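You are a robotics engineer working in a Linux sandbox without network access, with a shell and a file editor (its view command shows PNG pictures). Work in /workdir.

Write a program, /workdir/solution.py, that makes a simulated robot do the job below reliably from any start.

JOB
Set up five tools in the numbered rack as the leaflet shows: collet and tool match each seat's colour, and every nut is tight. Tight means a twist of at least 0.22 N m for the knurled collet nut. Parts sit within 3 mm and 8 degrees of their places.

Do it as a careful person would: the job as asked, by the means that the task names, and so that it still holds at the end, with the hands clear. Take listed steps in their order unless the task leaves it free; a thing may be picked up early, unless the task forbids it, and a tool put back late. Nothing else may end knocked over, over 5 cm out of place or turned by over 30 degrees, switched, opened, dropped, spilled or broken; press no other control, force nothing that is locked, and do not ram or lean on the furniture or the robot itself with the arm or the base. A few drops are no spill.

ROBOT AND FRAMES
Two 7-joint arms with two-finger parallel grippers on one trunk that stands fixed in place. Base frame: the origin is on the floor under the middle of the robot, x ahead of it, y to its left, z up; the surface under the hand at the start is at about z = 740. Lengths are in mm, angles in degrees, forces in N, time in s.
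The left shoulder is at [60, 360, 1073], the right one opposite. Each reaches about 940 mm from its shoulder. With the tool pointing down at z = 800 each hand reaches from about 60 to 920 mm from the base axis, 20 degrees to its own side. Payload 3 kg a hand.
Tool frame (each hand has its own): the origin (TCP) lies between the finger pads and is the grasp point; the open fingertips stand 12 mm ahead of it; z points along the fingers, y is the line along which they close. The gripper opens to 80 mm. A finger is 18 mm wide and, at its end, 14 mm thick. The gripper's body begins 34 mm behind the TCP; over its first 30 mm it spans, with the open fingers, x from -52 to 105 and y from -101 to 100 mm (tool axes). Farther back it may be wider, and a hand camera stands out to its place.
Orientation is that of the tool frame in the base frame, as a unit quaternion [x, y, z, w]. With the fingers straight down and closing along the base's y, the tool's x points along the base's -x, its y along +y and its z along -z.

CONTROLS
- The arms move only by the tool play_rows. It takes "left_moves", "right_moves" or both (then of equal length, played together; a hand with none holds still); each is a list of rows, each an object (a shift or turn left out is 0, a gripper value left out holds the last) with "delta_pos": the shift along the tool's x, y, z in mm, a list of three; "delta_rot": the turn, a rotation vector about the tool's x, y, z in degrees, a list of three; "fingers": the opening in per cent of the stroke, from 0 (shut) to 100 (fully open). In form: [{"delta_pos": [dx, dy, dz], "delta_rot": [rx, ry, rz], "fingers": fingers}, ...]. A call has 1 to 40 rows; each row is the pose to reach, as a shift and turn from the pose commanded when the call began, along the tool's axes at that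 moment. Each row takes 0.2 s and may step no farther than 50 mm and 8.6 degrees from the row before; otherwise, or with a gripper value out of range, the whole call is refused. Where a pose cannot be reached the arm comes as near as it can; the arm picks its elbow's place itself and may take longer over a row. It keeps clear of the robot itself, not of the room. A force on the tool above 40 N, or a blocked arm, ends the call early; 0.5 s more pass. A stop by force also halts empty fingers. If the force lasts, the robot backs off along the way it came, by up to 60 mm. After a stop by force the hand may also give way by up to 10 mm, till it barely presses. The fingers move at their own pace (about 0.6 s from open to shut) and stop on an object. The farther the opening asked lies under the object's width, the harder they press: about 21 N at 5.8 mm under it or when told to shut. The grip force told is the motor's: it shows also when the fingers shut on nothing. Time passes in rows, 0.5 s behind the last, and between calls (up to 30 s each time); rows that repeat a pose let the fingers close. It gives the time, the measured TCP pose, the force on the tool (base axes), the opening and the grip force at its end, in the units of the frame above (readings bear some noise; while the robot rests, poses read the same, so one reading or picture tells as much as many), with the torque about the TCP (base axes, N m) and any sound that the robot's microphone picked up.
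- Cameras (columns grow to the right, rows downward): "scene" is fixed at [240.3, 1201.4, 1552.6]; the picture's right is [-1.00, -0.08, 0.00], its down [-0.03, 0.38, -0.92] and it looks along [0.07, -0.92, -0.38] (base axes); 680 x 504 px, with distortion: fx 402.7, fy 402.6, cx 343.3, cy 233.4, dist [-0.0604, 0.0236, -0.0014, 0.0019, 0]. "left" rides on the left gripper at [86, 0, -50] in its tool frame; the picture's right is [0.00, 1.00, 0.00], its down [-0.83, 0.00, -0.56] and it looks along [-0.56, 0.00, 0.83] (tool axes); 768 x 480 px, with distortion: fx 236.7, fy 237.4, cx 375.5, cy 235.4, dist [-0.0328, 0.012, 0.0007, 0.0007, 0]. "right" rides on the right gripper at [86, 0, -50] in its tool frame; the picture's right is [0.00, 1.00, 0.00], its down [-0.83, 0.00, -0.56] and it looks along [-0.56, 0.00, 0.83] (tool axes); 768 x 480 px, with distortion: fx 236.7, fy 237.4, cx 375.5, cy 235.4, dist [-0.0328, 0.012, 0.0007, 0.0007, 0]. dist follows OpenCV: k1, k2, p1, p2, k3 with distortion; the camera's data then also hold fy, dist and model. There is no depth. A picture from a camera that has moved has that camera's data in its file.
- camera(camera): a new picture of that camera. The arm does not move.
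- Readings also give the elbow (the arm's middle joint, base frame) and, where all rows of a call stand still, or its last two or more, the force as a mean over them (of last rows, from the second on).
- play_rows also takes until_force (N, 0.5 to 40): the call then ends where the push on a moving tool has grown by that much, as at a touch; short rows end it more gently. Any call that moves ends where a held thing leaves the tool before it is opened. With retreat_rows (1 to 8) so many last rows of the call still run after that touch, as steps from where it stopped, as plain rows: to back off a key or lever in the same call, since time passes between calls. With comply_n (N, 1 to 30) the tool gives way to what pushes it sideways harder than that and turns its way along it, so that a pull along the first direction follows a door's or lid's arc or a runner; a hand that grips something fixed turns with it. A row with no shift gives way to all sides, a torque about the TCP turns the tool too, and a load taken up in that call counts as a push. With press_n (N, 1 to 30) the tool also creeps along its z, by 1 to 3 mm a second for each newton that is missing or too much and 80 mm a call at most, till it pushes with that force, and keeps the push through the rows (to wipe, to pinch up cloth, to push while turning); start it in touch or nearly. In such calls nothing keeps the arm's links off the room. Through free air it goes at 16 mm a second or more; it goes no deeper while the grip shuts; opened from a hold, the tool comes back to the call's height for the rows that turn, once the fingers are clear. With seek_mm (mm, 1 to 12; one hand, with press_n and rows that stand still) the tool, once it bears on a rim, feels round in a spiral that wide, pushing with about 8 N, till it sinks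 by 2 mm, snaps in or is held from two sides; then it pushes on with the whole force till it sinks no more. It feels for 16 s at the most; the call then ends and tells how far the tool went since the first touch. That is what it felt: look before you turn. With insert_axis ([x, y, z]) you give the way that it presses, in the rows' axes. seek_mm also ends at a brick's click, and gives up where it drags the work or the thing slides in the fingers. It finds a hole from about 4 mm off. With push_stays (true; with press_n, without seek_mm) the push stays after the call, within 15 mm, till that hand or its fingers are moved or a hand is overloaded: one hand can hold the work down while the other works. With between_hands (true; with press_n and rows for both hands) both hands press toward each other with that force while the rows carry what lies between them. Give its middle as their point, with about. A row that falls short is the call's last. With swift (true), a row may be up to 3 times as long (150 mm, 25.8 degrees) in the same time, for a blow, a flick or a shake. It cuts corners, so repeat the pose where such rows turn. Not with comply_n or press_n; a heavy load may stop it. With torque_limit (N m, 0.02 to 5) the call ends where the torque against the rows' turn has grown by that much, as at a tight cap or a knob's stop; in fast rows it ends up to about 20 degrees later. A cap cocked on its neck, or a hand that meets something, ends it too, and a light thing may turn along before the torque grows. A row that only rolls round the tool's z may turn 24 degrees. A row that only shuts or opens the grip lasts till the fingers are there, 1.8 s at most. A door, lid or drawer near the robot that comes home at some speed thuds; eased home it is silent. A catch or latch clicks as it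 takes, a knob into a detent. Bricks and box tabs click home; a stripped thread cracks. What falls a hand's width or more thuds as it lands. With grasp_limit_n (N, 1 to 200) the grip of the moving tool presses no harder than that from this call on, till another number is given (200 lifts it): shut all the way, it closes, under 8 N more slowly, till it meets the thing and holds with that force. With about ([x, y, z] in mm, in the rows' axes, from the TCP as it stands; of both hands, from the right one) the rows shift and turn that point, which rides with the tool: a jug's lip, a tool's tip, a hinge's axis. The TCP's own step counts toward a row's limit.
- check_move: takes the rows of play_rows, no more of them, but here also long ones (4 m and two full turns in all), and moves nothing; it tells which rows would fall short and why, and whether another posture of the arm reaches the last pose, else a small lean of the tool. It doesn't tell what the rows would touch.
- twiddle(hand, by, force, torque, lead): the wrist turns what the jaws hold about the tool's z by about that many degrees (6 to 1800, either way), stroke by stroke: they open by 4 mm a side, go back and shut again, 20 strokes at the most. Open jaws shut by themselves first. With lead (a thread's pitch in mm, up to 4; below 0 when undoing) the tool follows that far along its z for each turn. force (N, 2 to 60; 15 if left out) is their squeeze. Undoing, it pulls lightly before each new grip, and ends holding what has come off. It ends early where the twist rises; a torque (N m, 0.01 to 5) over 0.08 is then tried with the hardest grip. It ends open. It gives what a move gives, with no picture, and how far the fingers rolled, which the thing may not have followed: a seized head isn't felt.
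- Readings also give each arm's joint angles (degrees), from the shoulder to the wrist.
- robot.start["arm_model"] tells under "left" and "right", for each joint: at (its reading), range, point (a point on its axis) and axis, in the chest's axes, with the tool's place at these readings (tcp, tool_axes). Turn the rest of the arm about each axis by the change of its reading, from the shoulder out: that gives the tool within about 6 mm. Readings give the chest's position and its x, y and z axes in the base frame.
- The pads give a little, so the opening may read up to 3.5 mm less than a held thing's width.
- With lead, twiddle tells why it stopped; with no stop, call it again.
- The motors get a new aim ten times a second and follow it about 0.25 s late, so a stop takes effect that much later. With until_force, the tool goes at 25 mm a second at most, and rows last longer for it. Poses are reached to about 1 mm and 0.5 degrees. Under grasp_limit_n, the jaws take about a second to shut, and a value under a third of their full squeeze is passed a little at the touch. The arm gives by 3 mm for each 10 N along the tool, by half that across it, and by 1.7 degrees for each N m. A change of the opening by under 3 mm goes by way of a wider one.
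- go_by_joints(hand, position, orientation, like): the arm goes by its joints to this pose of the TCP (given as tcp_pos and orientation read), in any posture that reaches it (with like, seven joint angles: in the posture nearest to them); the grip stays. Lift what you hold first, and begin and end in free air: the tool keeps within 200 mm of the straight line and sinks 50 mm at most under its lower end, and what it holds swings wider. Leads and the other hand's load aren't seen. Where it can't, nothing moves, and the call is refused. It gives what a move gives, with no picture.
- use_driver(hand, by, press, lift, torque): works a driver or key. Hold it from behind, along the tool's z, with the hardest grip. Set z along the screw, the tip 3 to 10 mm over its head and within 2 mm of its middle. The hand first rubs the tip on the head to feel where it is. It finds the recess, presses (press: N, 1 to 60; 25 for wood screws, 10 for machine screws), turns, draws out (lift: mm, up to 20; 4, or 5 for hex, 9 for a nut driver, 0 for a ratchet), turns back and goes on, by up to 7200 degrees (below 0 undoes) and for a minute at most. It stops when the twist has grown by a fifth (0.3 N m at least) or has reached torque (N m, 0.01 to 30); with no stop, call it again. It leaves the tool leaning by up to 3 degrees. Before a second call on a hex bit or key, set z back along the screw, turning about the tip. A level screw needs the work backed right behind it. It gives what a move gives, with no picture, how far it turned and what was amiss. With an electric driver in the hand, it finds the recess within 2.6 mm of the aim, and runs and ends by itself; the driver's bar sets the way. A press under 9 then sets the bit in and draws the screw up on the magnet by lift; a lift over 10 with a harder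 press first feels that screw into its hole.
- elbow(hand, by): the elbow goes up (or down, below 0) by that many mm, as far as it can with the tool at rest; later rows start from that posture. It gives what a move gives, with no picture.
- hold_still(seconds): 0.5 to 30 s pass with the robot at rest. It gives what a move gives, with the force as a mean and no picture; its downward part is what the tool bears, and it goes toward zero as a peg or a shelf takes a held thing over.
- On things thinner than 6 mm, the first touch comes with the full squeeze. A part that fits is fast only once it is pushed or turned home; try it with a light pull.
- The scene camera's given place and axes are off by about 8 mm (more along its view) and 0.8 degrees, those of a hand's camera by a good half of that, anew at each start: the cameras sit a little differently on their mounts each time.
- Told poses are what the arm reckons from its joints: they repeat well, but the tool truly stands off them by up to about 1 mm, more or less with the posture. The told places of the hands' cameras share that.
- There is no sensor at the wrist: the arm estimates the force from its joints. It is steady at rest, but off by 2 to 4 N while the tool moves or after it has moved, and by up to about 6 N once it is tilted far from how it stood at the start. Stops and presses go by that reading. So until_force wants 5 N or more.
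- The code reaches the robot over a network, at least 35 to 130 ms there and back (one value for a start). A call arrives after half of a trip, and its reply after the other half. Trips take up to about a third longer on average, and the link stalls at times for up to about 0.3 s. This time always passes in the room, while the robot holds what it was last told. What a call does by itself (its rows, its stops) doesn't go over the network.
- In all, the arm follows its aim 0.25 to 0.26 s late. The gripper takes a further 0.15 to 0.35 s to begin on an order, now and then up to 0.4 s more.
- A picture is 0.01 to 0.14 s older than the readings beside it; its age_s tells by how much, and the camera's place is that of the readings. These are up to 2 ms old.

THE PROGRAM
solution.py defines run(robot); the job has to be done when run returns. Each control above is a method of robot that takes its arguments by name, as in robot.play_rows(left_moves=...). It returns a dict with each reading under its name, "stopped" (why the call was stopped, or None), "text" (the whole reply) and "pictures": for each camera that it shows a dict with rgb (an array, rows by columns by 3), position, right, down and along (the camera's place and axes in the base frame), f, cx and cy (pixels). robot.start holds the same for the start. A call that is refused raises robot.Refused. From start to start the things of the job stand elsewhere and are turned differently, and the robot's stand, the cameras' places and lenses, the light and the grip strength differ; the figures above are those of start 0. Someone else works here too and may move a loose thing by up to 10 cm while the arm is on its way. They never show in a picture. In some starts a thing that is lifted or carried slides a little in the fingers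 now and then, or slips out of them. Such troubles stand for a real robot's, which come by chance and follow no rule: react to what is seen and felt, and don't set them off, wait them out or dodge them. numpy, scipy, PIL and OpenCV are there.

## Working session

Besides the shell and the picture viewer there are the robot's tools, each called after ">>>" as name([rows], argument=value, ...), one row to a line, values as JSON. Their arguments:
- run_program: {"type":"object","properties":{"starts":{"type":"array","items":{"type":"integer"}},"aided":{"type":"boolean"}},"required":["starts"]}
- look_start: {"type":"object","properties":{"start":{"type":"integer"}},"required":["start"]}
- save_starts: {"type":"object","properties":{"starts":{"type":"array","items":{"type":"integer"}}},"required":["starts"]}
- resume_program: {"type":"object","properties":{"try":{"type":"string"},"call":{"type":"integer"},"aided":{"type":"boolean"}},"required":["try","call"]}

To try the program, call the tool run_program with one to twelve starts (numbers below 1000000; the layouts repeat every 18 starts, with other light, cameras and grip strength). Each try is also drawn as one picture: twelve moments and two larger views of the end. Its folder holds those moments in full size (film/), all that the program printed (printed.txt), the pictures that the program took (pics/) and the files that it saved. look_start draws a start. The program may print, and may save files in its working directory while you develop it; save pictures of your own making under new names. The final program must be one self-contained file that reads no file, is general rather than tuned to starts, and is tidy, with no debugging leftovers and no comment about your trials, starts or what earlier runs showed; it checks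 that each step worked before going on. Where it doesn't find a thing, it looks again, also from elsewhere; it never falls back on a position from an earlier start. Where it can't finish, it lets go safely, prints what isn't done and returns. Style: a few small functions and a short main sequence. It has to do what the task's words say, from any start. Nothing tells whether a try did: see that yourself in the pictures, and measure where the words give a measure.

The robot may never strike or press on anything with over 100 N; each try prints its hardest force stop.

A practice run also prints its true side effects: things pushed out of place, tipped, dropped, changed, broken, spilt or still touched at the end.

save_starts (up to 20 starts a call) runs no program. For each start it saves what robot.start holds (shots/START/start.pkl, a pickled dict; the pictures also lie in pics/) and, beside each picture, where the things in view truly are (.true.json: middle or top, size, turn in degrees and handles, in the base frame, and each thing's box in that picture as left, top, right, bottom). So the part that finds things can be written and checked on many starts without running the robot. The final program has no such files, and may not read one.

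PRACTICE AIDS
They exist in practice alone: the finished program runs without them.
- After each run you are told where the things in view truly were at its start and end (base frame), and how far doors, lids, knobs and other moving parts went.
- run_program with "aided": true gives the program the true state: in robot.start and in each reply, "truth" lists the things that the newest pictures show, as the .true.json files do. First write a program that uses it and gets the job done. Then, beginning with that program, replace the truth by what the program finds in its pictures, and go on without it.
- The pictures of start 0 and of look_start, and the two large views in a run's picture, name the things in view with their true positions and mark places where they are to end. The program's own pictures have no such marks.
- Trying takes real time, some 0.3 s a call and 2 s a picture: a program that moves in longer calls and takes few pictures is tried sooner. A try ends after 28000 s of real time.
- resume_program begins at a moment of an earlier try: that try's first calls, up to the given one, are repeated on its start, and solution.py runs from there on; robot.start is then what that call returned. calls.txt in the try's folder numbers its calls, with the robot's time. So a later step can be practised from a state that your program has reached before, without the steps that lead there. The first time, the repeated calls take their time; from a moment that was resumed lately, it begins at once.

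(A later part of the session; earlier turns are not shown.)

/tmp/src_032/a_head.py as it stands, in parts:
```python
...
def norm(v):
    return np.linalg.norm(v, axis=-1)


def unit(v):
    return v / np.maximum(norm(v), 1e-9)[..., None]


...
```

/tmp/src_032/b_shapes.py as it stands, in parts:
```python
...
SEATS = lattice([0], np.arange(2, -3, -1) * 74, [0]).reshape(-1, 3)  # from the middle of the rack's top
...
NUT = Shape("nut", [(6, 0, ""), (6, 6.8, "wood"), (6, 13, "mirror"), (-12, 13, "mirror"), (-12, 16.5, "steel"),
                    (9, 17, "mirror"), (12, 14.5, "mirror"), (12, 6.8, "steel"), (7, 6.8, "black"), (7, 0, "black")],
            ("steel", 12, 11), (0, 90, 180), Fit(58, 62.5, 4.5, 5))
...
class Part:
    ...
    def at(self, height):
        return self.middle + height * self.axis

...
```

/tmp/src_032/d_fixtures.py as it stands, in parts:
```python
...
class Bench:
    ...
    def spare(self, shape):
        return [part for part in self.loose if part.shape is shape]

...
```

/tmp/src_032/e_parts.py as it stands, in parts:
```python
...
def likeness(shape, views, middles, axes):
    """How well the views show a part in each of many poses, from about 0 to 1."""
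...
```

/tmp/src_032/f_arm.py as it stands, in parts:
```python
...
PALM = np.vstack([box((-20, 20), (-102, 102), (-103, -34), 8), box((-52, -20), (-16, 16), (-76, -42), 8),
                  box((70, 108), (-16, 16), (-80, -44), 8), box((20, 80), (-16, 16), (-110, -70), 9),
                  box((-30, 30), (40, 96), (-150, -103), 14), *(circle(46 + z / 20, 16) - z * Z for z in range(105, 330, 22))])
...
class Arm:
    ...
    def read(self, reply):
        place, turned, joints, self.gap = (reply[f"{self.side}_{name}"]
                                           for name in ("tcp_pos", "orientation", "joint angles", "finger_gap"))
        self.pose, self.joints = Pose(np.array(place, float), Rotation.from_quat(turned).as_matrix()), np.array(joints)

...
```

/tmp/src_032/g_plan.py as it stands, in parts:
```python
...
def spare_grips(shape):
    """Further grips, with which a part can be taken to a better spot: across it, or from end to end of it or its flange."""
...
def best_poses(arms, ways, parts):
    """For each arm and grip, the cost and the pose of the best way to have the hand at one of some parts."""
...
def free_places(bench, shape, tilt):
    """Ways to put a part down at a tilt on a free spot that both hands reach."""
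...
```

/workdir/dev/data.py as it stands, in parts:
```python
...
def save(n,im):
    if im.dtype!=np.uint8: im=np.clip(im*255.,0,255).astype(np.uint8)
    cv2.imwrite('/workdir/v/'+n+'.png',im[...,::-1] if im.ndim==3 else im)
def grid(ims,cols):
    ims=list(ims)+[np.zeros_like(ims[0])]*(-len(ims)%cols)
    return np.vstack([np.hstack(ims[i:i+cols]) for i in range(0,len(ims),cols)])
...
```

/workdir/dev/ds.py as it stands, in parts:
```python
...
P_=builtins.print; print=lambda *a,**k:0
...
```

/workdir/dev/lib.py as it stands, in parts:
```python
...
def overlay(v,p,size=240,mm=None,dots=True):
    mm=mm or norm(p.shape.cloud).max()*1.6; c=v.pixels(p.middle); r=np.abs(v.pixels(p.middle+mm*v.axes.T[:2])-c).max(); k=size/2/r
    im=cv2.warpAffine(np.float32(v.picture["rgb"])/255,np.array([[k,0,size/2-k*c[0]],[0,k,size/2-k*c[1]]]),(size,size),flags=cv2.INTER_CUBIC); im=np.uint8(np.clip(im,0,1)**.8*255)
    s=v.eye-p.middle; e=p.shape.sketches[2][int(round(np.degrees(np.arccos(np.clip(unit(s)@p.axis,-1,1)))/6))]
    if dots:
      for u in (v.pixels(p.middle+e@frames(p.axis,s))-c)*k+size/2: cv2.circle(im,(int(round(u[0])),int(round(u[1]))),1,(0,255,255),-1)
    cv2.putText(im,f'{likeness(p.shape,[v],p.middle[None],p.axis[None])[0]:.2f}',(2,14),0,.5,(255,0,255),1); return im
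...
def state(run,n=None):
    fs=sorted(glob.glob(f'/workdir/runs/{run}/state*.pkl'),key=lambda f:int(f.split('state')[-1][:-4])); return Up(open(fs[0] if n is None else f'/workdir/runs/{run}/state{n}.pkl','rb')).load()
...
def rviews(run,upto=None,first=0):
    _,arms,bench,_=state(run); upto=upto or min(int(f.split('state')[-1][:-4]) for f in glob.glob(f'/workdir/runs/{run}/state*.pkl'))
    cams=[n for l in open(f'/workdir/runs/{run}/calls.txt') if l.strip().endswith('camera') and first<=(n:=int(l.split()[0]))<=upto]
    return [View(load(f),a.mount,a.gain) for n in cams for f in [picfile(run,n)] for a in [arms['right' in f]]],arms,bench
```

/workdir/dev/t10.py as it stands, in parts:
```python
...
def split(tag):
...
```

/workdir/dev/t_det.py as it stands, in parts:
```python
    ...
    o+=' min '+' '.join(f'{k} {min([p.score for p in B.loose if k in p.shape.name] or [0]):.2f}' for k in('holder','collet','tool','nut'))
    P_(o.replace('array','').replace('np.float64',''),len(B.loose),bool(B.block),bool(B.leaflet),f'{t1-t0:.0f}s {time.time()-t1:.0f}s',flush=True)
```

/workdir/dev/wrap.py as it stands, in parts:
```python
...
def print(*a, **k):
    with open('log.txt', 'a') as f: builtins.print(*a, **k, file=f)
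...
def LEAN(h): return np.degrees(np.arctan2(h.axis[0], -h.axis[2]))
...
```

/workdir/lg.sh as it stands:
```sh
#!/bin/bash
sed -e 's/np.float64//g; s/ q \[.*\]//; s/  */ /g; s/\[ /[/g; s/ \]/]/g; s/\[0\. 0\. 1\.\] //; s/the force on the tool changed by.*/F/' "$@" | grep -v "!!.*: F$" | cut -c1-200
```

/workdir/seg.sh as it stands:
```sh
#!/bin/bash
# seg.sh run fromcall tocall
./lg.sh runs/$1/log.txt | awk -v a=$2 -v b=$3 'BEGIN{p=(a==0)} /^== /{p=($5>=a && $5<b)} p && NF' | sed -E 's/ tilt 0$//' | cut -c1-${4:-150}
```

```bash
cd /workdir && ./seg.sh 032_start83 1073 1130 190; ./lg.sh runs/032_start83/log.txt | grep "^ nut"; echo; ./seg.sh 032_start78 1203 1300 190; ./lg.sh runs/032_start78/log.txt | grep "^ nut\|^fixture" | head -12
```

```text
== fit_nut red call 1073 t 2045 real 2096
[1075] [1077] inspect nut [727.27 -201.59 752.] [0. 0. -1.] 0.74 moved [0.44 0.16 0.] | err [1.3 -0.6 0.] tilt 180
dislodge nut credit 0.74
red seat: the fingers can't get at the nut
== fit_nut red call 1077 t 2056 real 2117
[1079] [1081] [1083] [1085] [1087] [1089] hint nut [726.86 -201.9 752.] [0. 0. -1.] 0.78 0.68 | far
 TRUTH [([726, -201, 752], 180, -62.0)]
[1091] [1093] inspect nut [727.19 -201.46 752.] [0. 0. -1.] 0.74 moved [0.33 0.44 0.] | err [1.2 -0.5 0.] tilt 180
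dislodge nut credit 0.64
red seat: the fingers can't get at the nut
== fit_nut red call 1093 t 2100 real 2182
top False [0.7 0.38 -5.1]
[1101] [1103] [1105] [1107] [1109] [1111] hint nut [727.09 -201.82 752.] [0. 0. -1.] 0.77 0.57 | far
[1113] [1115] [1117] [1119] examined [727.47 -202.03 752.] [0. 0. -1.] 0.81 | err [1.5 -1. 0.] tilt 180
 TRUTH [([726, -201, 752], 180, -62.0)]
[1121] [1123] inspect nut [727.4 -201.97 752.] [0. 0. -1.] 0.71 moved [-0.06 0.06 0.] | err [1.4 -1. 0.] tilt 180
dislodge nut credit 0.51
red seat: the fingers can't get at the nut
== fit_nut red call 1123 t 2174 real 2275
[1125] [1127] [1129] [1131] [1133] [1135] hint nut [726.91 -202.1 752.] [0. 0. -1.] 0.77 0.47 | far
[1137] [1139] [1141] [1143] examined [727.37 -201.99 752.] [0. 0. -1.] 0.81 | err [1.4 -1. 0.] tilt 180
 TRUTH [([726, -201, 752], 180, -62.0)]
[1145] [1147] inspect nut [727.41 -201.96 752.] [0. 0. -1.] 0.73 moved [0.04 0.03 0.] | err [1.4 -1. 0.] tilt 180
dislodge nut credit 0.43
red seat: the fingers can't get at the nut
 nut [447.57 -77.4 752.] 0.84 
 nut [588.7 -409.65 752.] 0.83 
 nut [709.47 -115.88 752.] 0.81 
 nut [775.08 -347.69 752.] 0.80 
 nut [833.21 -231.21 752.] 0.77 

== fit_nut red call 1203 t 2375 real 2346
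[1205] [1207] inspect nut [820.44 73.02 752.] [0. 0. -1.] 0.65 moved [0.18 -0.07 0.] | err [0.4 -1. 0.] tilt 180
dislodge nut credit 0.65
red seat: the fingers can't get at the nut
== fit_nut red call 1207 t 2389 real 2369
[1209] [1211] [1213] [1215] [1217] [1219] hint nut [821.03 73.59 752.] [0. 0. -1.] 0.72 0.62 | far
[1221] [1223] [1225] [1227] examined [820.43 73.12 752.] [0. 0. -1.] 0.73 | err [0.4 -0.9 0.] tilt 180
 TRUTH [([820, 74, 752], 180, 4.0)]
[1229] [1231] inspect nut [820.26 73.07 752.] [0. 0. -1.] 0.67 moved [-0.18 -0.05 0.] | err [0.3 -0.9 0.] tilt 180
dislodge nut credit 0.57
red seat: the fingers can't get at the nut
== fit_nut red call 1231 t 2432 real 2430
top False [0.43 0.03 -5.4]
[1237] [1239] [1241] [1243] [1245] [1247] hint nut [821.17 73.27 752.] [0. 0. -1.] 0.72 0.52 | far
[1249] [1251] [1253] [1255] examined [820.47 73.13 752.] [0. 0. -1.] 0.74 | err [0.5 -0.9 0.] tilt 180
 TRUTH [([820, 74, 752], 180, 4.0)]
[1257] [1259] inspect nut [820.31 73.05 752.] [0. 0. -1.] 0.67 moved [-0.16 -0.08 0.] | err [0.3 -1. 0.] tilt 180
dislodge nut credit 0.47
red seat: the fingers can't get at the nut
== fit_nut red call 1259 t 2492 real 2502
[1261] [1263] [1265] [1267] [1269] [1271] hint nut [663.34 -18.56 828.82] [0.03 1. 0.02] 0.45 0.45 | far
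[1274] [1276] [1278] [1280] examined
hint nut [664.49 216.49 829.02] [-0.75 -0.66 0.04] 0.44 0.44 | far
[1283] [1285] [1287] [1289] examined
hint nut [670.59 248.07 829.08] [-0.83 -0.55 0.05] 0.44 0.44 | far
[1291] [1293] [1295] [1297] examined [660.59 229.85 829.74] [-1. -0.01 -0.09] 0.46 | far
[1299] [1301] [1303] [1305] [1307] [1309] [1311] [1314] [1316] [1318] [1320] [1322] [1324] [1326] fixture ((0.7582979928702116), Fixture(top=array([705. , -175.5, 758.]), yaw=(0.099999999999
fixture ((0.7017677798867226), Fixture(top=array([696. , 410.5, 812.]), yaw=(-2.220446049250313e-16)))
fixture ((1.8719846555031836), Fixture(top=array([870.5, 73. , 740.]), yaw=(0.6999999999999997)))
hint nut [662.42 135.04 828.8] [-1. -0.01 0.02] 0.43 0.43 | far
[1329] [1331] [1333] [1335] examined [659.48 157.38 829.48] [-1. 0. -0.06] 0.42 | err [29.5 -16.6 -40.5]
hint nut [663.32 35.42 829.22] [-1. -0.04 0.06] 0.43 0.43 | err [33.3 9.4 -40.8]
[1337] [1339] [1341] [1343] examined [662.22 80.16 829.28] [-1. -0.01 -0.03] 0.43 | far
hint nut [602.55 555.73 757.56] [0.25 -0.97 -0.07] 0.41 0.41 | far
[1345] [1347] [1349] [1351] examined
hint nut [821.09 74.15 752.] [0. 0. -1.] 0.71 0.41 | err [1.1 0.2 0.] tilt 180
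[1353] [1355] [1357] [1359] examined [820.07 72.97 752.] [0. 0. -1.] 0.73 | err [0.1 -1. 0.] tilt 180
 TRUTH [([820, 74, 752], 180, 4.0)]
[1361] [1363] inspect nut [820.46 73.18 752.] [0. 0. -1.] 0.67 moved [0.39 0.21 0.] | err [0.5 -0.8 0.] tilt 180
dislodge nut credit 0.37
red seat: the fingers can't get at the nut
fixture ((0.7229569926857948), Fixture(top=array([705. , -175.5, 758.]), yaw=(-0.10000000000000031)))
fixture ((0.6220162212848663), Fixture(top=array([695.5, 409.5, 812.]), yaw=(0.6999999999999997)))
fixture ((1.9024401172064245), Fixture(top=array([870.5, 74. , 740.]), yaw=(0.4999999999999998)))
 nut [444.3 -81.08 752.] 0.81 
 nut [377.05 -201.86 752.] 0.80 
 nut [771.9 17.76 752.] 0.79 
 nut [757.76 -80.24 752.] 0.77 
 nut [915.51 -306.75 752.] 0.77 
fixture ((0.7017677798867226), Fixture(top=array([696. , 410.5, 812.]), yaw=(-2.220446049250313e-16)))
fixture ((1.8719846555031836), Fixture(top=array([870.5, 73. , 740.]), yaw=(0.6999999999999997)))
fixture ((0.6196101754903793), Fixture(top=array([694. , 410.5, 812.]), yaw=(-2.220446049250313e-16)))
fixture ((1.715646518394351), Fixture(top=array([870., 74., 740.]), yaw=(1.0)))
```

```bash
cd /workdir && ./seg.sh 032_start79 84 215 230
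```

```text
== fit_holder blue call 84 t 166 real 186
[86] [88] inspect holder [380.75 361.53 762.94] [-0.29 -0.96 0.01] 0.78 moved [-0.2 0.29 0.15] | err [-0.3 0.5 0.9] tilt 90
take holder left width 24+11 gap 24.6 lean -40 skew 0.00 cost 5.1 off [-0.7 -0.47 -0.47] z [0.11 0.76 -0.64]
 !! [94] play_rows {'stopped': 'stopped in row 10 (left hand): the held thing left the tool; the commanded pose is now the'}
blue seat: the holder slipped out of the fingers
== fit_holder blue call 95 t 184 real 199
[97] [99] [101] [103] [105] [107] hint holder [378.56 349.44 762.73] [-0.27 -0.96 0.04] 0.86 0.86 | err [-0.4 0.4 -0.3] tilt 90
 TRUTH [([810, 465, 760], 76, 115.0), ([379, 349, 763], 90, -17.0), ([480, 477, 762], 90, -175.0), ([731, 191, 762], 90, -100.0)]
[109] [111] inspect holder [810.14 464.77 760.76] [-0.44 0.86 0.24] 0.64 moved [0.65 0.78 0.28] | err [0.1 -0.2 0.8] tilt 76
take holder left width 24+11 gap 24.8 lean -40 skew 0.00 cost 5.0 off [0.13 -0.39 -1.11] z [0.08 -0.63 -0.77]
 !! [117] play_rows {'left hand out of reach, approached as far as the arm can': 'row 4 (row 4: the arm is stretched; short by 5.0 mm and 2.0 degrees)'}
blue seat: left hand out of reach, approached as far as the arm can
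== fit_holder blue call 123 t 234 real 243
top False [0.05 -0.15 -4.5]
[128] [130] inspect holder [479.43 476.81 762.88] [-1. -0.07 0.02] 0.69 moved [-0.65 -1.22 -0.05] | err [-0.6 -0.2 0.9] tilt 90
take holder left width 24+11 gap 24.9 lean -70 skew 0.00 cost 6.5 off [0.27 -0.54 0.71] z [0.32 0.02 -0.95]
DROP holder [434.8 474.6 848.5]
blue seat: the holder slipped out of the fingers
== fit_holder blue call 139 t 272 real 264
[141] [143] [145] [147] [149] [151] hint holder [484.65 429.83 760.95] [-0.94 -0.26 0.22] 0.83 0.83 | err [0.6 -0.2 -0.1] tilt 77
 TRUTH [([414, 66, 761], 75, 27.0), ([379, 349, 763], 90, -17.0), ([484, 430, 761], 77, 95.0), ([731, 191, 762], 90, -100.0)]
[153] !! [154] play_rows {'stopped': "stopped in row 4 (left hand): the arm was blocked (arm near the robot's body); the command"}
 !! [155] play_rows {'left hand out of reach, approached as far as the arm can': "row 2 (row 2: the arm would meet the robot's body; short by 4.0 mm and 0.0 degrees)"}
blue seat: stopped in row 4 (left hand): the arm was blocked (arm near the robot's body); the commanded pose is now the measured one
== fit_holder blue call 155 t 302 real 289
 !! [156] play_rows {'left hand out of reach, approached as far as the arm can': "row 1 (row 1: the arm would meet the robot's body; short by 10.0 mm and 0.0 degrees)"}
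 !! [157] play_rows {'left hand out of reach, approached as far as the arm can': "row 1 (row 1: the arm would meet the robot's body; short by 8.0 mm and 0.0 degrees)"}
blue seat: the left arm finds no way
== fit_holder blue call 158 t 304 real 291
 !! [159] play_rows {'left hand out of reach, approached as far as the arm can': "row 1 (row 1: the arm would meet the robot's body; short by 15.0 mm and 2.0 degrees)"}
 !! [160] play_rows {'left hand out of reach, approached as far as the arm can': "row 1 (row 1: the arm would meet the robot's body; short by 8.0 mm and 0.0 degrees)"}
 !! [161] go_by_joints {}
top False [0.05 -0.35 -5.6]
[166] [168] inspect holder [484.95 429.94 760.79] [-0.93 -0.28 0.24] 0.71 moved [0.3 0.1 -0.16] | err [1. -0.1 -0.2] tilt 77
take holder left width 24+11 gap 24.6 lean -60 skew 0.00 cost 3.9 off [-0.14 -0.28 0.29] z [0.27 0.08 -0.96]
[176] hold holder 0.67 lean -60.0 -22.0 [0.83 0. 1.55] gap 24.6 | err [-1.7 -0. -4.3] tilt 19
[178] hold holder 0.63 lean -22.0 -21.6 [0.82 0. -0.13] gap 24.6 | err [-3. 0.2 -2.1] tilt 3
insert holder nudge [0. 0. 0.] off [-0.57 -0.32 -0.05] gap 24.6
[184] slot [2.5 -1. 0.] 149.0 0.44461954
turned gap 24.9 off [0.85 0.45 -0.9]
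top False [0.05 0.35 2.7]
== fit_holder green call 194 t 375 real 337
[197] !! [198] play_rows {'right hand out of reach, approached as far as the arm can': 'row 4 (row 4: the arm would meet the other arm; short by 7.0 mm and 0.0 degrees)'}
 !! [199] play_rows {'right hand out of reach, approached as far as the arm can': 'row 1 (row 1: the arm would meet the other arm; short by 6.0 mm and 0.0 degrees)'}
green seat: the right arm finds no way
== fit_holder green call 200 t 390 real 349
 !! [201] play_rows {'right hand out of reach, approached as far as the arm can': 'row 2 (row 2: the arm would meet the other arm; short by 5.0 mm and 0.0 degrees)'}
 !! [202] play_rows {'right hand out of reach, approached as far as the arm can': 'row 1 (row 1: the arm would meet the other arm; short by 8.0 mm and 0.0 degrees)'}
green seat: the right arm finds no way
== fit_holder green call 203 t 395 real 355
 !! [204] play_rows {'right hand out of reach, approached as far as the arm can': 'row 1 (row 1: the arm would meet the other arm; short by 6.0 mm and 3.0 degrees)'}
 !! [205] play_rows {'right hand out of reach, approached as far as the arm can': 'row 1 (row 1: the arm would meet the other arm; short by 8.0 mm and 0.0 degrees)'}
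 !! [206] go_by_joints {}
top False [-0.02 -0.25 -4.5]
[211] !! [212] play_rows {'right hand out of reach, approached as far as the arm can': 'row 4 (row 4: the arm would meet the other arm; short by 8.0 mm and 0.0 degrees)'}
 !! [213] play_rows {'right hand out of reach, approached as far as the arm can': 'row 1 (row 1: the arm would meet the other arm; short by 6.0 mm and 0.0 degrees)'}
green seat: the right arm finds no way
== fit_holder green call 214 t 421 real 372
 !! [215] play_rows {'right hand out of reach, approached as far as the arm can': 'row 2 (row 2: the arm would meet the other arm; short by 6.0 mm and 0.0 degrees)'}
 !! [216] play_rows {'right hand out of reach, approached as far as the arm can': 'row 1 (row 1: the arm would meet the other arm; short by 8.0 mm and 0.0 degrees)'}
green seat: the right arm finds no way
```

```bash
cd /workdir/dev; cat > /tmp/x.py <<'E'
__name__='x'; exec(open('/workdir/dev/ds.py').read())
for n,i in((155,0),(158,0),(200,1),(203,1)):
    _,arms,B,_=state('032_start79',n); a=arms[i]; H=a.pose.at(PALM)
    P_(n,a.pose.place,a.pose.axes.T.ravel(),a.joints,'base',a.chain.points[0],'min d own',norm((H-a.chain.points[0])[:,:2]).min(),'other',norm((H-a.other.chain.points[0])[:,:2]).min(),a.other.pose.place, 'minx',H[:,0].min())
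_,arms,B,_=state('032_start83',1073); p=B.spare(NUT)[0]; P_(p)
goal=Part(NUT,B.rack.at(SEATS)[0]+62*Z,Z)
ways=spare_grips(NUT); r=best_poses(arms,ways,[p]); P_([(round(LEAN(g.held)),round(c,1)) for g,(c,_) in zip(ways*2,r)])
for t in (90,112,60):
    r=best_poses(arms,ways,free_places(B,NUT,t)); P_(t,[(round(LEAN(g.held)),round(c,1)) for g,(c,_) in zip(ways*2,r)])
E
python /tmp/x.py | sed 's/np.float64//g'; grep -h "robot's body\|other arm" ../runs/0[23]*/log.txt | grep -c .; grep -l "robot's body\|other arm" ../runs/0[123]*/log.txt; cat t8.py
```

```text
155 [405.6 398.8 847.2] [ 0.82  0.47  0.34  0.5  -0.87 -0.    0.29  0.17 -0.94] [ -90.5  -13.3   83.9  173.7  -24.9  -11.5 -129.6] base [  59.76  359.92 1073.2 ] min d own 192.18561640714847 other 686.4784315896604 [ 330.  -520.1 1048.1] minx 250.99959605188153
158 [405.6 398.8 847.2] [ 0.82  0.47  0.34  0.5  -0.87 -0.    0.29  0.17 -0.94] [ -90.5  -13.3   83.9  173.7  -24.9  -11.5 -129.6] base [  59.76  359.92 1073.2 ] min d own 192.18561640714847 other 686.4784315896604 [ 330.  -520.1 1048.1] minx 250.99959605188153
200 [307.9 387.5 858.3] [ 0.96 -0.26  0.14 -0.26 -0.97 -0.01  0.13 -0.03 -0.99] [ 63.6  62.2  18.2  54.3 -26.1  66.3 -81.8] base [  60.04 -360.08 1073.2 ] min d own 683.7583220549025 other 146.62060018092683 [ 329.1  520.1 1048.4] minx 203.49745685380995
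203 [307.8 387.6 858.3] [ 0.96 -0.26  0.14 -0.26 -0.97 -0.01  0.13 -0.03 -0.99] [ 63.6  62.2  18.2  54.3 -26.1  66.3 -81.8] base [  60.04 -360.08 1073.2 ] min d own 683.8268523170243 other 146.54233114748152 [ 329.1  520.1 1048.4] minx 203.39745685380998
Part(shape=<x.Shape object at 0x7f2989737890>, middle=array([ 726.83, -201.74,  752.  ]), axis=array([ 0.,  0., -1.]), score=(0.7892264009184463))
[(180, (inf)), (0, (inf)), (180, (inf)), (0, (inf)), (45, (inf)), (60, (inf)), (75, (inf)), (90, (inf)), (105, (inf)), (120, (inf)), (135, (inf)), (-45, (inf)), (-60, (inf)), (-75, (inf)), (-90, (inf)), (-105, (inf)), (-120, (inf)), (-135, (inf)), (180, (inf)), (0, (inf)), (180, (inf)), (0, (inf)), (45, (inf)), (60, (inf)), (75, (inf)), (90, (inf)), (105, (inf)), (120, (inf)), (135, (inf)), (-45, (inf)), (-60, (inf)), (-75, (inf)), (-90, (inf)), (-105, (inf)), (-120, (inf)), (-135, (inf))]
90 [(180, (0.0)), (0, (0.0)), (180, (0.0)), (0, (0.0)), (45, (inf)), (60, (4.8)), (75, (0.1)), (90, (0.0)), (105, (0.1)), (120, (0.6)), (135, (0.7)), (-45, (0.7)), (-60, (0.6)), (-75, (0.1)), (-90, (0.0)), (-105, (0.1)), (-120, (4.8)), (-135, (inf)), (180, (0.0)), (0, (0.0)), (180, (0.0)), (0, (0.0)), (45, (inf)), (60, (4.7)), (75, (0.1)), (90, (0.0)), (105, (0.2)), (120, (0.4)), (135, (0.5)), (-45, (0.5)), (-60, (0.4)), (-75, (0.2)), (-90, (0.0)), (-105, (0.1)), (-120, (4.7)), (-135, (inf))]
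112 [(180, (inf)), (0, (inf)), (180, (inf)), (0, (inf)), (45, (inf)), (60, (inf)), (75, (inf)), (90, (0.3)), (105, (0.1)), (120, (0.0)), (135, (0.5)), (-45, (inf)), (-60, (0.7)), (-75, (0.6)), (-90, (0.1)), (-105, (0.0)), (-120, (0.1)), (-135, (0.4)), (180, (inf)), (0, (inf)), (180, (inf)), (0, (inf)), (45, (inf)), (60, (inf)), (75, (inf)), (90, (0.3)), (105, (0.1)), (120, (0.1)), (135, (0.3)), (-45, (inf)), (-60, (0.5)), (-75, (0.4)), (-90, (0.2)), (-105, (0.1)), (-120, (0.1)), (-135, (0.4))]
60 [(180, (inf)), (0, (inf)), (180, (inf)), (0, (inf)), (45, (0.1)), (60, (0.0)), (75, (0.1)), (90, (0.6)), (105, (0.7)), (120, (inf)), (135, (inf)), (-45, (0.1)), (-60, (0.0)), (-75, (0.1)), (-90, (2.7)), (-105, (inf)), (-120, (inf)), (-135, (inf)), (180, (inf)), (0, (inf)), (180, (inf)), (0, (inf)), (45, (0.1)), (60, (0.0)), (75, (0.1)), (90, (0.4)), (105, (0.5)), (120, (inf)), (135, (inf)), (-45, (0.2)), (-60, (0.0)), (-75, (0.1)), (-90, (2.7)), (-105, (inf)), (-120, (inf)), (-135, (inf))]
66
../runs/032_start79/log.txt
../runs/032_start81/log.txt
exec(open('/workdir/dev/lib.py').read())
import builtins
P_=builtins.print; print=lambda *a,**k:0
run,n,name,seed,N=sys.argv[1],int(sys.argv[2]),sys.argv[3],int(sys.argv[4]),int(sys.argv[5])
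_,arms,B,col=state(run,n); sh=next(s for s in SHAPES if s.name==name)
for a in arms: a.wariness=0
own=[p for p in B.loose if p.shape is sh]
if own: B.loose.remove(own[0])
rng=np.random.default_rng(seed); seat=B.rack.at(SEATS)[list(SHANKS).index(col)]; g=place_of(sh,seat).above(sh.fit.rest or 10)
foot=B.relief(under_rack=True); full=B.relief()
def sample_pose():
    while True:
        top=rng.random()<0.3; lev=RACK_TOP if top else TABLE
        m=B.rack.at(np.array([rng.uniform(-35,35),rng.uniform(-185,185),0])) if top else B.rack.at(np.array([rng.uniform(-90,200),rng.uniform(-350,260),0]))
        t=rng.choice(sh.rests,p=[.1,.8,.1] if len(sh.rests)==3 else None); ax=turn(Z,rng.uniform(0,360))@turn(Y,t)@Z
        p=Part(sh,np.r_[m[:2],lev+sh.depth(ax)],ax); R=full if top else foot
        if not top and foot[Bench.cells(p.middle)]==744: p.middle[2]+=4
        if depth_into(R,p.cloud())<=0.5 and depth_into(grown(B.footing if not top else R,12),p.cloud())>6: return p
for i in range(N):
    p=sample_pose(); o=f'{((p.middle-B.rack.top)).round()} {p.axis.round(1)}'; t=time.time()
    for k in range(3):
        B.loose.append(p); P=best_route(arms,[p],g)
        if P.cost<np.inf: o+=f' | cost {P.cost:.1f} skew {P.grip.held.axis[1]:.2f} '+('direct' if g in P.goals else 'relay'); B.loose.remove(p); break
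        t1=time.time(); c,arm,pose,gap,shift=min((tuple(q.__dict__.values()) for q in pushes(arms,p)),key=lambda x:x[0],default=5*[np.inf]); B.loose.remove(p)
        if c==np.inf: o+=' | STUCK'; break
        o+=f' | push {c:.1f} g{gap} {shift.round()} z{pose.axes[:,2].round(1)} h{pose.place[2]-p.middle[2]:.0f} ({time.time()-t1:.0f}s)'; p=replace(p,middle=p.middle+shift)
        p.middle[2]=(B.floor(p.middle) if p.middle[2]>800 else foot[Bench.cells(p.middle)])+sh.depth(p.axis)
    P_(o,f'{time.time()-t:.0f}s',flush=True)
```

```bash
cd /workdir && cat > sq.py <<'E'
#!/usr/bin/env python
# squeeze insert lines
import sys,re
h=[]
for l in list(sys.stdin)+['']:
    m=re.match(r'insert .* off \[\S+ \S+ (\S+)\]',l)
    if m: h.append(round(float(m[1]))); continue
    if h: print('insert',*h); h=[]
    l=re.sub(r'(\[\d+\] )(\[\d+\] )+',lambda m:m[1][:-2]+'..'+m[2][1:],l).replace('; the commanded pose is now the measured one','').replace(' | far','')
    if 'fixture' not in l: print(l,end='')
E
chmod +x sq.py; ./seg.sh 032_start82 744 1400 170 | ./sq.py; echo; ./seg.sh 032_start80 823 1400 170 | ./sq.py
```

```text
== fit_nut red call 744 t 1536 real 1514
[746..748] inspect nut [939.16 -392.19 752.] 0.78 moved [2.09 -0.02 0.] | err [-0.8 -2.2 0.]
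take nut right width 33+11 gap 32.0 lean 40 skew 0.00 cost 4.3 off [0.19 0.21 -0.] z [0.64 -0. -0.77]
DROP nut [939.7 -392.2 816.8]
red seat: the nut slipped out of the fingers
== fit_nut red call 755 t 1553 real 1533
[757..767] hint nut [761.82 -261.84 775.85] [-0.99 0.06 -0.11] 0.43 0.43
[769..775] examined
hint nut [936.3 -393.67 752.] 0.65 0.65 | err [-3.7 -2.7 0.]
 TRUTH [([940, -391, 752], 0, -168.0), ([635, 545, 748], 0, 90.0), ([635, 615, 748], 0, 90.0)]
[807..809] inspect nut [939.06 -392.29 752.] 0.76 moved [2.76 1.38 0.] | err [-0.9 -1.3 0.]
take nut right width 33+11 gap 32.8 lean 40 skew 0.00 cost 6.2 off [0.02 1.07 -0.02] z [0.6 -0.22 -0.77]
 !! [816] play_rows {'heard': 'thud'}
DROP nut [758.2 -60.8 886.]
red seat: the nut slipped out of the fingers
== fit_nut red call 817 t 1678 real 1665
top False [0.26 -0.4 -4.4]
[825..835] hint nut [665.2 -102.57 756.81] [0.28 0.96 0.02] 0.62 0.62
[837..843] examined [671.12 -101.55 757.16] [-0.97 -0.23 0.06] 0.62 | err [2.1 0.5 0.2] tilt 90
 TRUTH [([669, -102, 757], 90, 161.0)]
[845..847] inspect nut [671.33 -103.17 757.57] [-0.98 0.17 0.1] 0.53 moved [0.21 -1.62 0.41] | err [2.3 -1.2 0.6] tilt 90
take nut right width 34+11 gap 23.2 lean -105 skew 0.00 cost 10.8 off [0.11 -0.28 0.07] z [-0.26 0.04 -0.97]
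red seat: the fingers did not get hold of the nut
== fit_nut red call 853 t 1763 real 1735
[855..865] hint nut [670.09 -102.39 757.33] [0.21 0.98 -0.04] 0.64 0.54
[867..873] examined [673.62 -101.04 756.98] [0.7 0.72 0.04] 0.62 | err [2.6 -0. -0.] tilt 90
 TRUTH [([671, -101, 757], 90, 166.0)]
[875..877] inspect nut [671.77 -103.05 757.52] [0.57 0.82 0.09] 0.50 moved [-1.84 -2.01 0.54] | err [0.8 -2.1 0.5] tilt 90
take nut right width 24+11 gap 23.6 lean 180 skew 1.00 cost 9.0 off [-0.05 -0.14 -0.55] z [-0.41 0.28 -0.87]
[890..900] hint nut [410.94 -19.06 756.92] [0.67 -0.74 0.01] 0.63 0.63 | err [0.9 -1.1 -0.1] tilt 90
[902..908] examined [409.87 -19.29 757.55] [-0.73 0.68 -0.07] 0.61 | err [-0.1 -1.3 0.5] tilt 90
 TRUTH [([410, -18, 757], 90, -136.0)]
[910..912] inspect nut [410.28 -18.47 757.22] [-0.71 0.71 -0.02] 0.61 moved [0.41 0.82 -0.33] | err [0.3 -0.5 0.2] tilt 90
take nut right width 33+11 gap 32.6 lean -40 skew 0.00 cost 6.3 off [0.11 0.66 0.35] z [0.55 -0.55 -0.62]
insert 15 15 15 15 15 15 15 15 15 15 15 15 15 15 15 15 15 15 15 15 15 15 15 15 15 15 15 15 15 15 15 15 15 15 15 15 15 15 15 15 15 15 15 15 15
red seat: the nut does not go in
== fit_nut red call 1061 t 2192 real 2297
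[1064..1074] hint nut [427.11 -3.11 757.32] [0.7 -0.72 -0.04] 0.63 0.63 | err [0.1 -2.1 0.3] tilt 90
 TRUTH [([427, -1, 757], 90, -135.0)]
[1076..1078] inspect nut [427.02 -2.45 757.45] [0.71 -0.7 -0.05] 0.57 moved [-0.09 0.66 0.12]
take nut right width 34+11 gap 32.8 lean -75 skew 0.00 cost 5.2 off [-0.25 0.16 -0.17] z [-0.19 0.18 -0.97]
[1091..1101] hint nut [375.24 59.03 757.11] [-0.04 -1. -0.01] 0.63 0.63 | err [0.2 -2. 0.1] tilt 90
 TRUTH [([375, 61, 757], 90, 0.0)]
[1104..1106] inspect nut [378.33 60.28 757.39] [-0.04 -1. -0.05] 0.49 moved [3.09 1.25 0.28] | err [3.3 -0.7 0.4] tilt 90
take nut left width 33+11 gap 32.6 lean -50 skew 0.00 cost 4.8 off [0.53 0.39 -0.71] z [0.03 0.68 -0.74]
insert 17 17 17 16 16 16 17 16 16 16 17 16 17 16 16 16 16 16 16 16 16 16 16 16 16 16 16 16 16 16 16 17 16 16 16 16 16 16 16 16 16 16 16 16 16
red seat: the nut does not go in
== fit_nut red call 1255 t 2602 real 2841
top False [-0.24 -0.2 -4.]
[1262..1272] hint nut [429.72 0.16 757.35] [0. 1. 0.07] 0.56 0.56 | err [-0.3 0.2 1.4] tilt 90
[1274..1280] examined [429.75 -0.18 757.03] [0.01 1. 0.05] 0.57 | err [-0.3 -0.2 1.] tilt 90
 TRUTH [([430, 0, 756], 90, 1.0)]
[1283..1285] inspect nut [429.94 0.27 756.8] [-0.07 1. 0.02] 0.55 moved [0.19 0.45 -0.22] | err [-0.1 0.3 0.8] tilt 90
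take nut right width 33+11 gap 31.8 lean -40 skew 0.00 cost 5.1 off [-0.07 -0.28 -0.05] z [0.05 -0.75 -0.66]
insert 5 4
stroke gap 32.8 turned 69 off [-0.44 0.5 -0.6] stopped in row 7 (left hand): the torque grew by the amount asked
stroke gap 33.0 turned 127 off [-0.34 0.3 0.1] stopped in row 13 (left hand): the torque grew by the amount asked
stroke gap 32.8 turned 54 off [-0.94 0.9 0.4] stopped in row 6 (left hand): the torque grew by the amount asked
top False [0.76 -0.1 3.6]
All five tools are set up and their nuts are tight.
end t 2752 real 3017 cpu 239

== fit_nut red call 823 t 1581 real 1579
[825..827] inspect nut [459.22 -198.17 752.] [0. 0. -1.] 0.53 moved [1.72 -1.62 0.] | err [0.2 -1.2 0.] tilt 180
take nut left width 34+11 gap 33.2 lean -135 skew 0.00 cost 7.1 off [0.01 0.48 0.17] z [0.35 0.61 -0.71]
[840..850] hint nut [422.76 4.87 756.92] [0.72 -0.69 0.01] 0.57 0.57 | err [-1.2 -0.1 -0.1] tilt 90
[852..858] examined [423.85 4.62 757.69] [-0.69 0.72 -0.08] 0.57 | err [-0.2 -0.4 0.7] tilt 90
 TRUTH [([424, 5, 757], 90, -137.0)]
[861..863] inspect nut [422.46 4.46 757.44] [-0.69 0.73 -0.05] 0.58 moved [-1.39 -0.16 -0.25] | err [-1.5 -0.5 0.4] tilt 90
take nut right width 33+11 gap 33.2 lean -50 skew 0.00 cost 6.5 off [0.22 0.2 0.15] z [0.47 -0.5 -0.73]
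insert 16 16 16 15 16 16 16 16 15 15 15 15 15 15 15 15 15 15 15 15 15 15 15 15 15 15 15 15 15 15 15 15 15 15 15 15 15 15 14 15 14 15 14 14 14
red seat: the nut does not go in
== fit_nut red call 1012 t 1970 real 2003
[1015..1025] hint nut [433.49 5.61 757.1] [-0.71 0.7 -0.01] 0.61 0.61
[1027..1033] examined [430.51 3.31 757.57] [0.7 -0.71 -0.07] 0.61 | err [-1.5 1.3 0.6] tilt 90
 TRUTH [([432, 2, 757], 90, -135.0)]
[1035..1037] inspect nut [431.09 3.27 757.46] [0.62 -0.78 -0.05] 0.56 moved [0.57 -0.04 -0.11] | err [-0.9 1.3 0.5] tilt 90
take nut right width 34+11 gap 32.5 lean 90 skew 0.00 cost 4.2 off [-0.18 0.14 -0.8] z [-0. 0. -1.]
[1050..1060] hint nut [366.09 -54.34 757.11] [-0.64 0.77 0.05] 0.60 0.60 | err [0.1 3.7 0.1] tilt 90
[1062..1068] examined [364.55 -56.93 758.18] [0.72 -0.68 -0.15] 0.60 | err [-1.5 1.1 1.2] tilt 90
 TRUTH [([366, -58, 757], 90, -136.0)]
[1070..1072] inspect nut [366.04 -57.64 757.25] [0.69 -0.72 -0.03] 0.57 moved [1.49 -0.72 -0.93] | err [0. 0.4 0.2] tilt 90
take nut right width 34+11 gap 32.5 lean -45 skew 0.00 cost 5.8 off [-0.15 -0.56 0.13] z [-0.49 0.51 -0.71]
DROP nut [368. -60.4 822.2]
red seat: the nut slipped out of the fingers
== fit_nut red call 1080 t 2089 real 2156
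top False [-0.15 0.17 -4.7]
[1087..1097] hint nut [329.82 -44.69 752.] 0.81 0.81 | err [-0.2 -0.7 0.]
 TRUTH [([330, -44, 752], 0, -94.0)]
[1099..1101] inspect nut [330.13 -45.14 752.] 0.72 moved [0.31 -0.44 0.] | err [0.1 -1.1 0.]
take nut left width 33+11 gap 32.2 lean 0 skew 0.00 cost 0.8 off [-0.02 0.15 -0.9] z [0. 0. -1.]
insert 0
stroke gap 33.2 turned 280 off [-0.15 0.07 -1.3] 
stroke gap 32.9 turned 280 off [-0.05 0.17 -1.1] 
stroke gap 32.2 turned 280 off [0.35 -0.03 -0.3] 
stroke gap 32.2 turned 263 off [0.05 0.17 -0.8] stopped in row 24 (left hand): the torque grew by the amount asked
stroke gap 32.2 turned 6 off [-0.85 0.57 0.5] stopped in row 2 (left hand): the torque grew by the amount asked
All five tools are set up and their nuts are tight.
end t 2225 real 2310 cpu 182
```

```bash
cd /workdir/dev; cat > /tmp/x.py <<'E'
__name__='x'; exec(open('/workdir/dev/ds.py').read())
ims=[]
for run,a,b,m,ax in(('032_start82',890,912,[410,-18,757],[.71,-.71,0]),('032_start80',840,863,[424,5,757],[.69,-.73,0]),('032_start82',825,847,[669,-102,757],[.33,.95,0])):
    vs=rviews(run,b,a)[0]; p=Part(NUT,np.array(m,float),unit(np.array(ax)))
    for v in vs:
        im=overlay(v,p,200,32,False); cv2.putText(im,f'{likeness(NUT,[v],p.middle[None],-p.axis[None])[0]:.2f}  {np.degrees(np.arccos(unit(v.eye-p.middle)@p.axis)):.0f}',(60,14),0,.5,(0,0,255),1); ims.append(im)
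save('a',grid(ims,6))
E
python /tmp/x.py; cd ..; python - <<'E'
import re,glob
for d in sorted(glob.glob('runs/0[23]*/log.txt')):
    o=[]
    for seg in re.split(r'\n== ',open(d).read()):
        t=[int(x) for x in re.findall(r'stroke gap \S+ turned (-?\d+)',seg)]
        if t: o.append(sum(t) if t[:3]==[280]*3 else t)
    if o: print(d[5:-8],o)
E
```

```text
020_start21 [[-18, 0], [-46, 0], [-64, 0], [-60, 0]]
021_start21 [1121, 1111]
025_start48 [1107, [142, 280, 280, 280, 125, 7], [129, 280, 280, 174, 241, 2], [280, 155, 0, 0, 0, 0, 0, 0, 0, 0, 0, 0], [280, 155, 0, 0, 0, 0, 0, 0, 0, 0, 0, 0], [253, 24], [280, 163, 0, 0, 0, 0, 0, 0, 0, 0, 0, 0], [280, 161, 0, 0, 0, 0, 0, 0, 0, 0, 0, 0], [219, 26]]
026_start55 [1119, 1109, 1117, 1133, 1118]
026_start60 [[280, 280, 281, 275, 7], 1117, 1109, 1103, 1116]
026_start64 [1108, 1124, 1133, 1122, 1114]
026_start70 [1150, 1130, 1131, 1149, 1127]
027_start57 [2991, [280, 280, 58, 280, 280, 280, 3, 117, 280, 280, 280, 272], [279, 280, 280, 280, 280, 280, 280, 280, 280, 280, 280, 279], [279, 280, 280, 117, 280, 280, 280, 280, 56, 280, 279, 280], [279, 280, 280, 280, 280, 114, 279, 280, 280, 280, 280, 280], [279, 72, 22, 280, 280, 81, 280, 280, 280, 280, 280, 280], [280, 76, 86, 279, 280, 280, 280, 280, 263, 280, 280, 280], [279, 232, 280, 280, 280, 280, 280, 79, 280, 280, 280, 280], 3360, 3079, 3361]
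027_start58 [[280, 119, 45], [280, 280, 36, 68], 1115, [280, 41, 280, 107, 279, 107, 9]]
027_start59 [[107, 280, 280, 280, 150, 5]]
027_start61 [1131, 1115, 1115]
027_start62 [[280, 158, 280, 280, 87, 24], 1118]
027_start63 [1117, 1109, 1111]
027_start65 [1128, 1126, [280, 199, 280, 280, 55, 10]]
028_start26 [[280, 280, 32, 280, 229, 8], 981, 1184, 1142, 1166]
028_start46 [1123, 1111, 1109, 1116, 1109]
028_start54 [1102, 1123, [280, 280, 32, 280, 229, 15], 1104, [280, 280, 193, 280, 59, 24]]
028_start57 [1148, 1155, 1114, 1777, 1273]
028_start59 [1098, [280, 193, 280, 280, 69, 5], [186, 281, 280, 280, 69, 7], 1095, 1119]
028_start67 [1111, 1106, 1103, 1110]
031_start67 [1109]
032_start78 [1140, 1125, 1132, 1113]
032_start79 [[280, 161, 280, 280, 92, 24], 1108, [106, 280, 216, 280, 224, 12]]
032_start80 [1151, [281, 280, 280, 268, 5], 1123, 1112, 1109]
032_start81 [1117, 1107, 1122, 1146]
032_start82 [1105, 1121, 1123, 1121, [69, 127, 54]]
032_start83 [1144, 1338, 1199, 1235]
```

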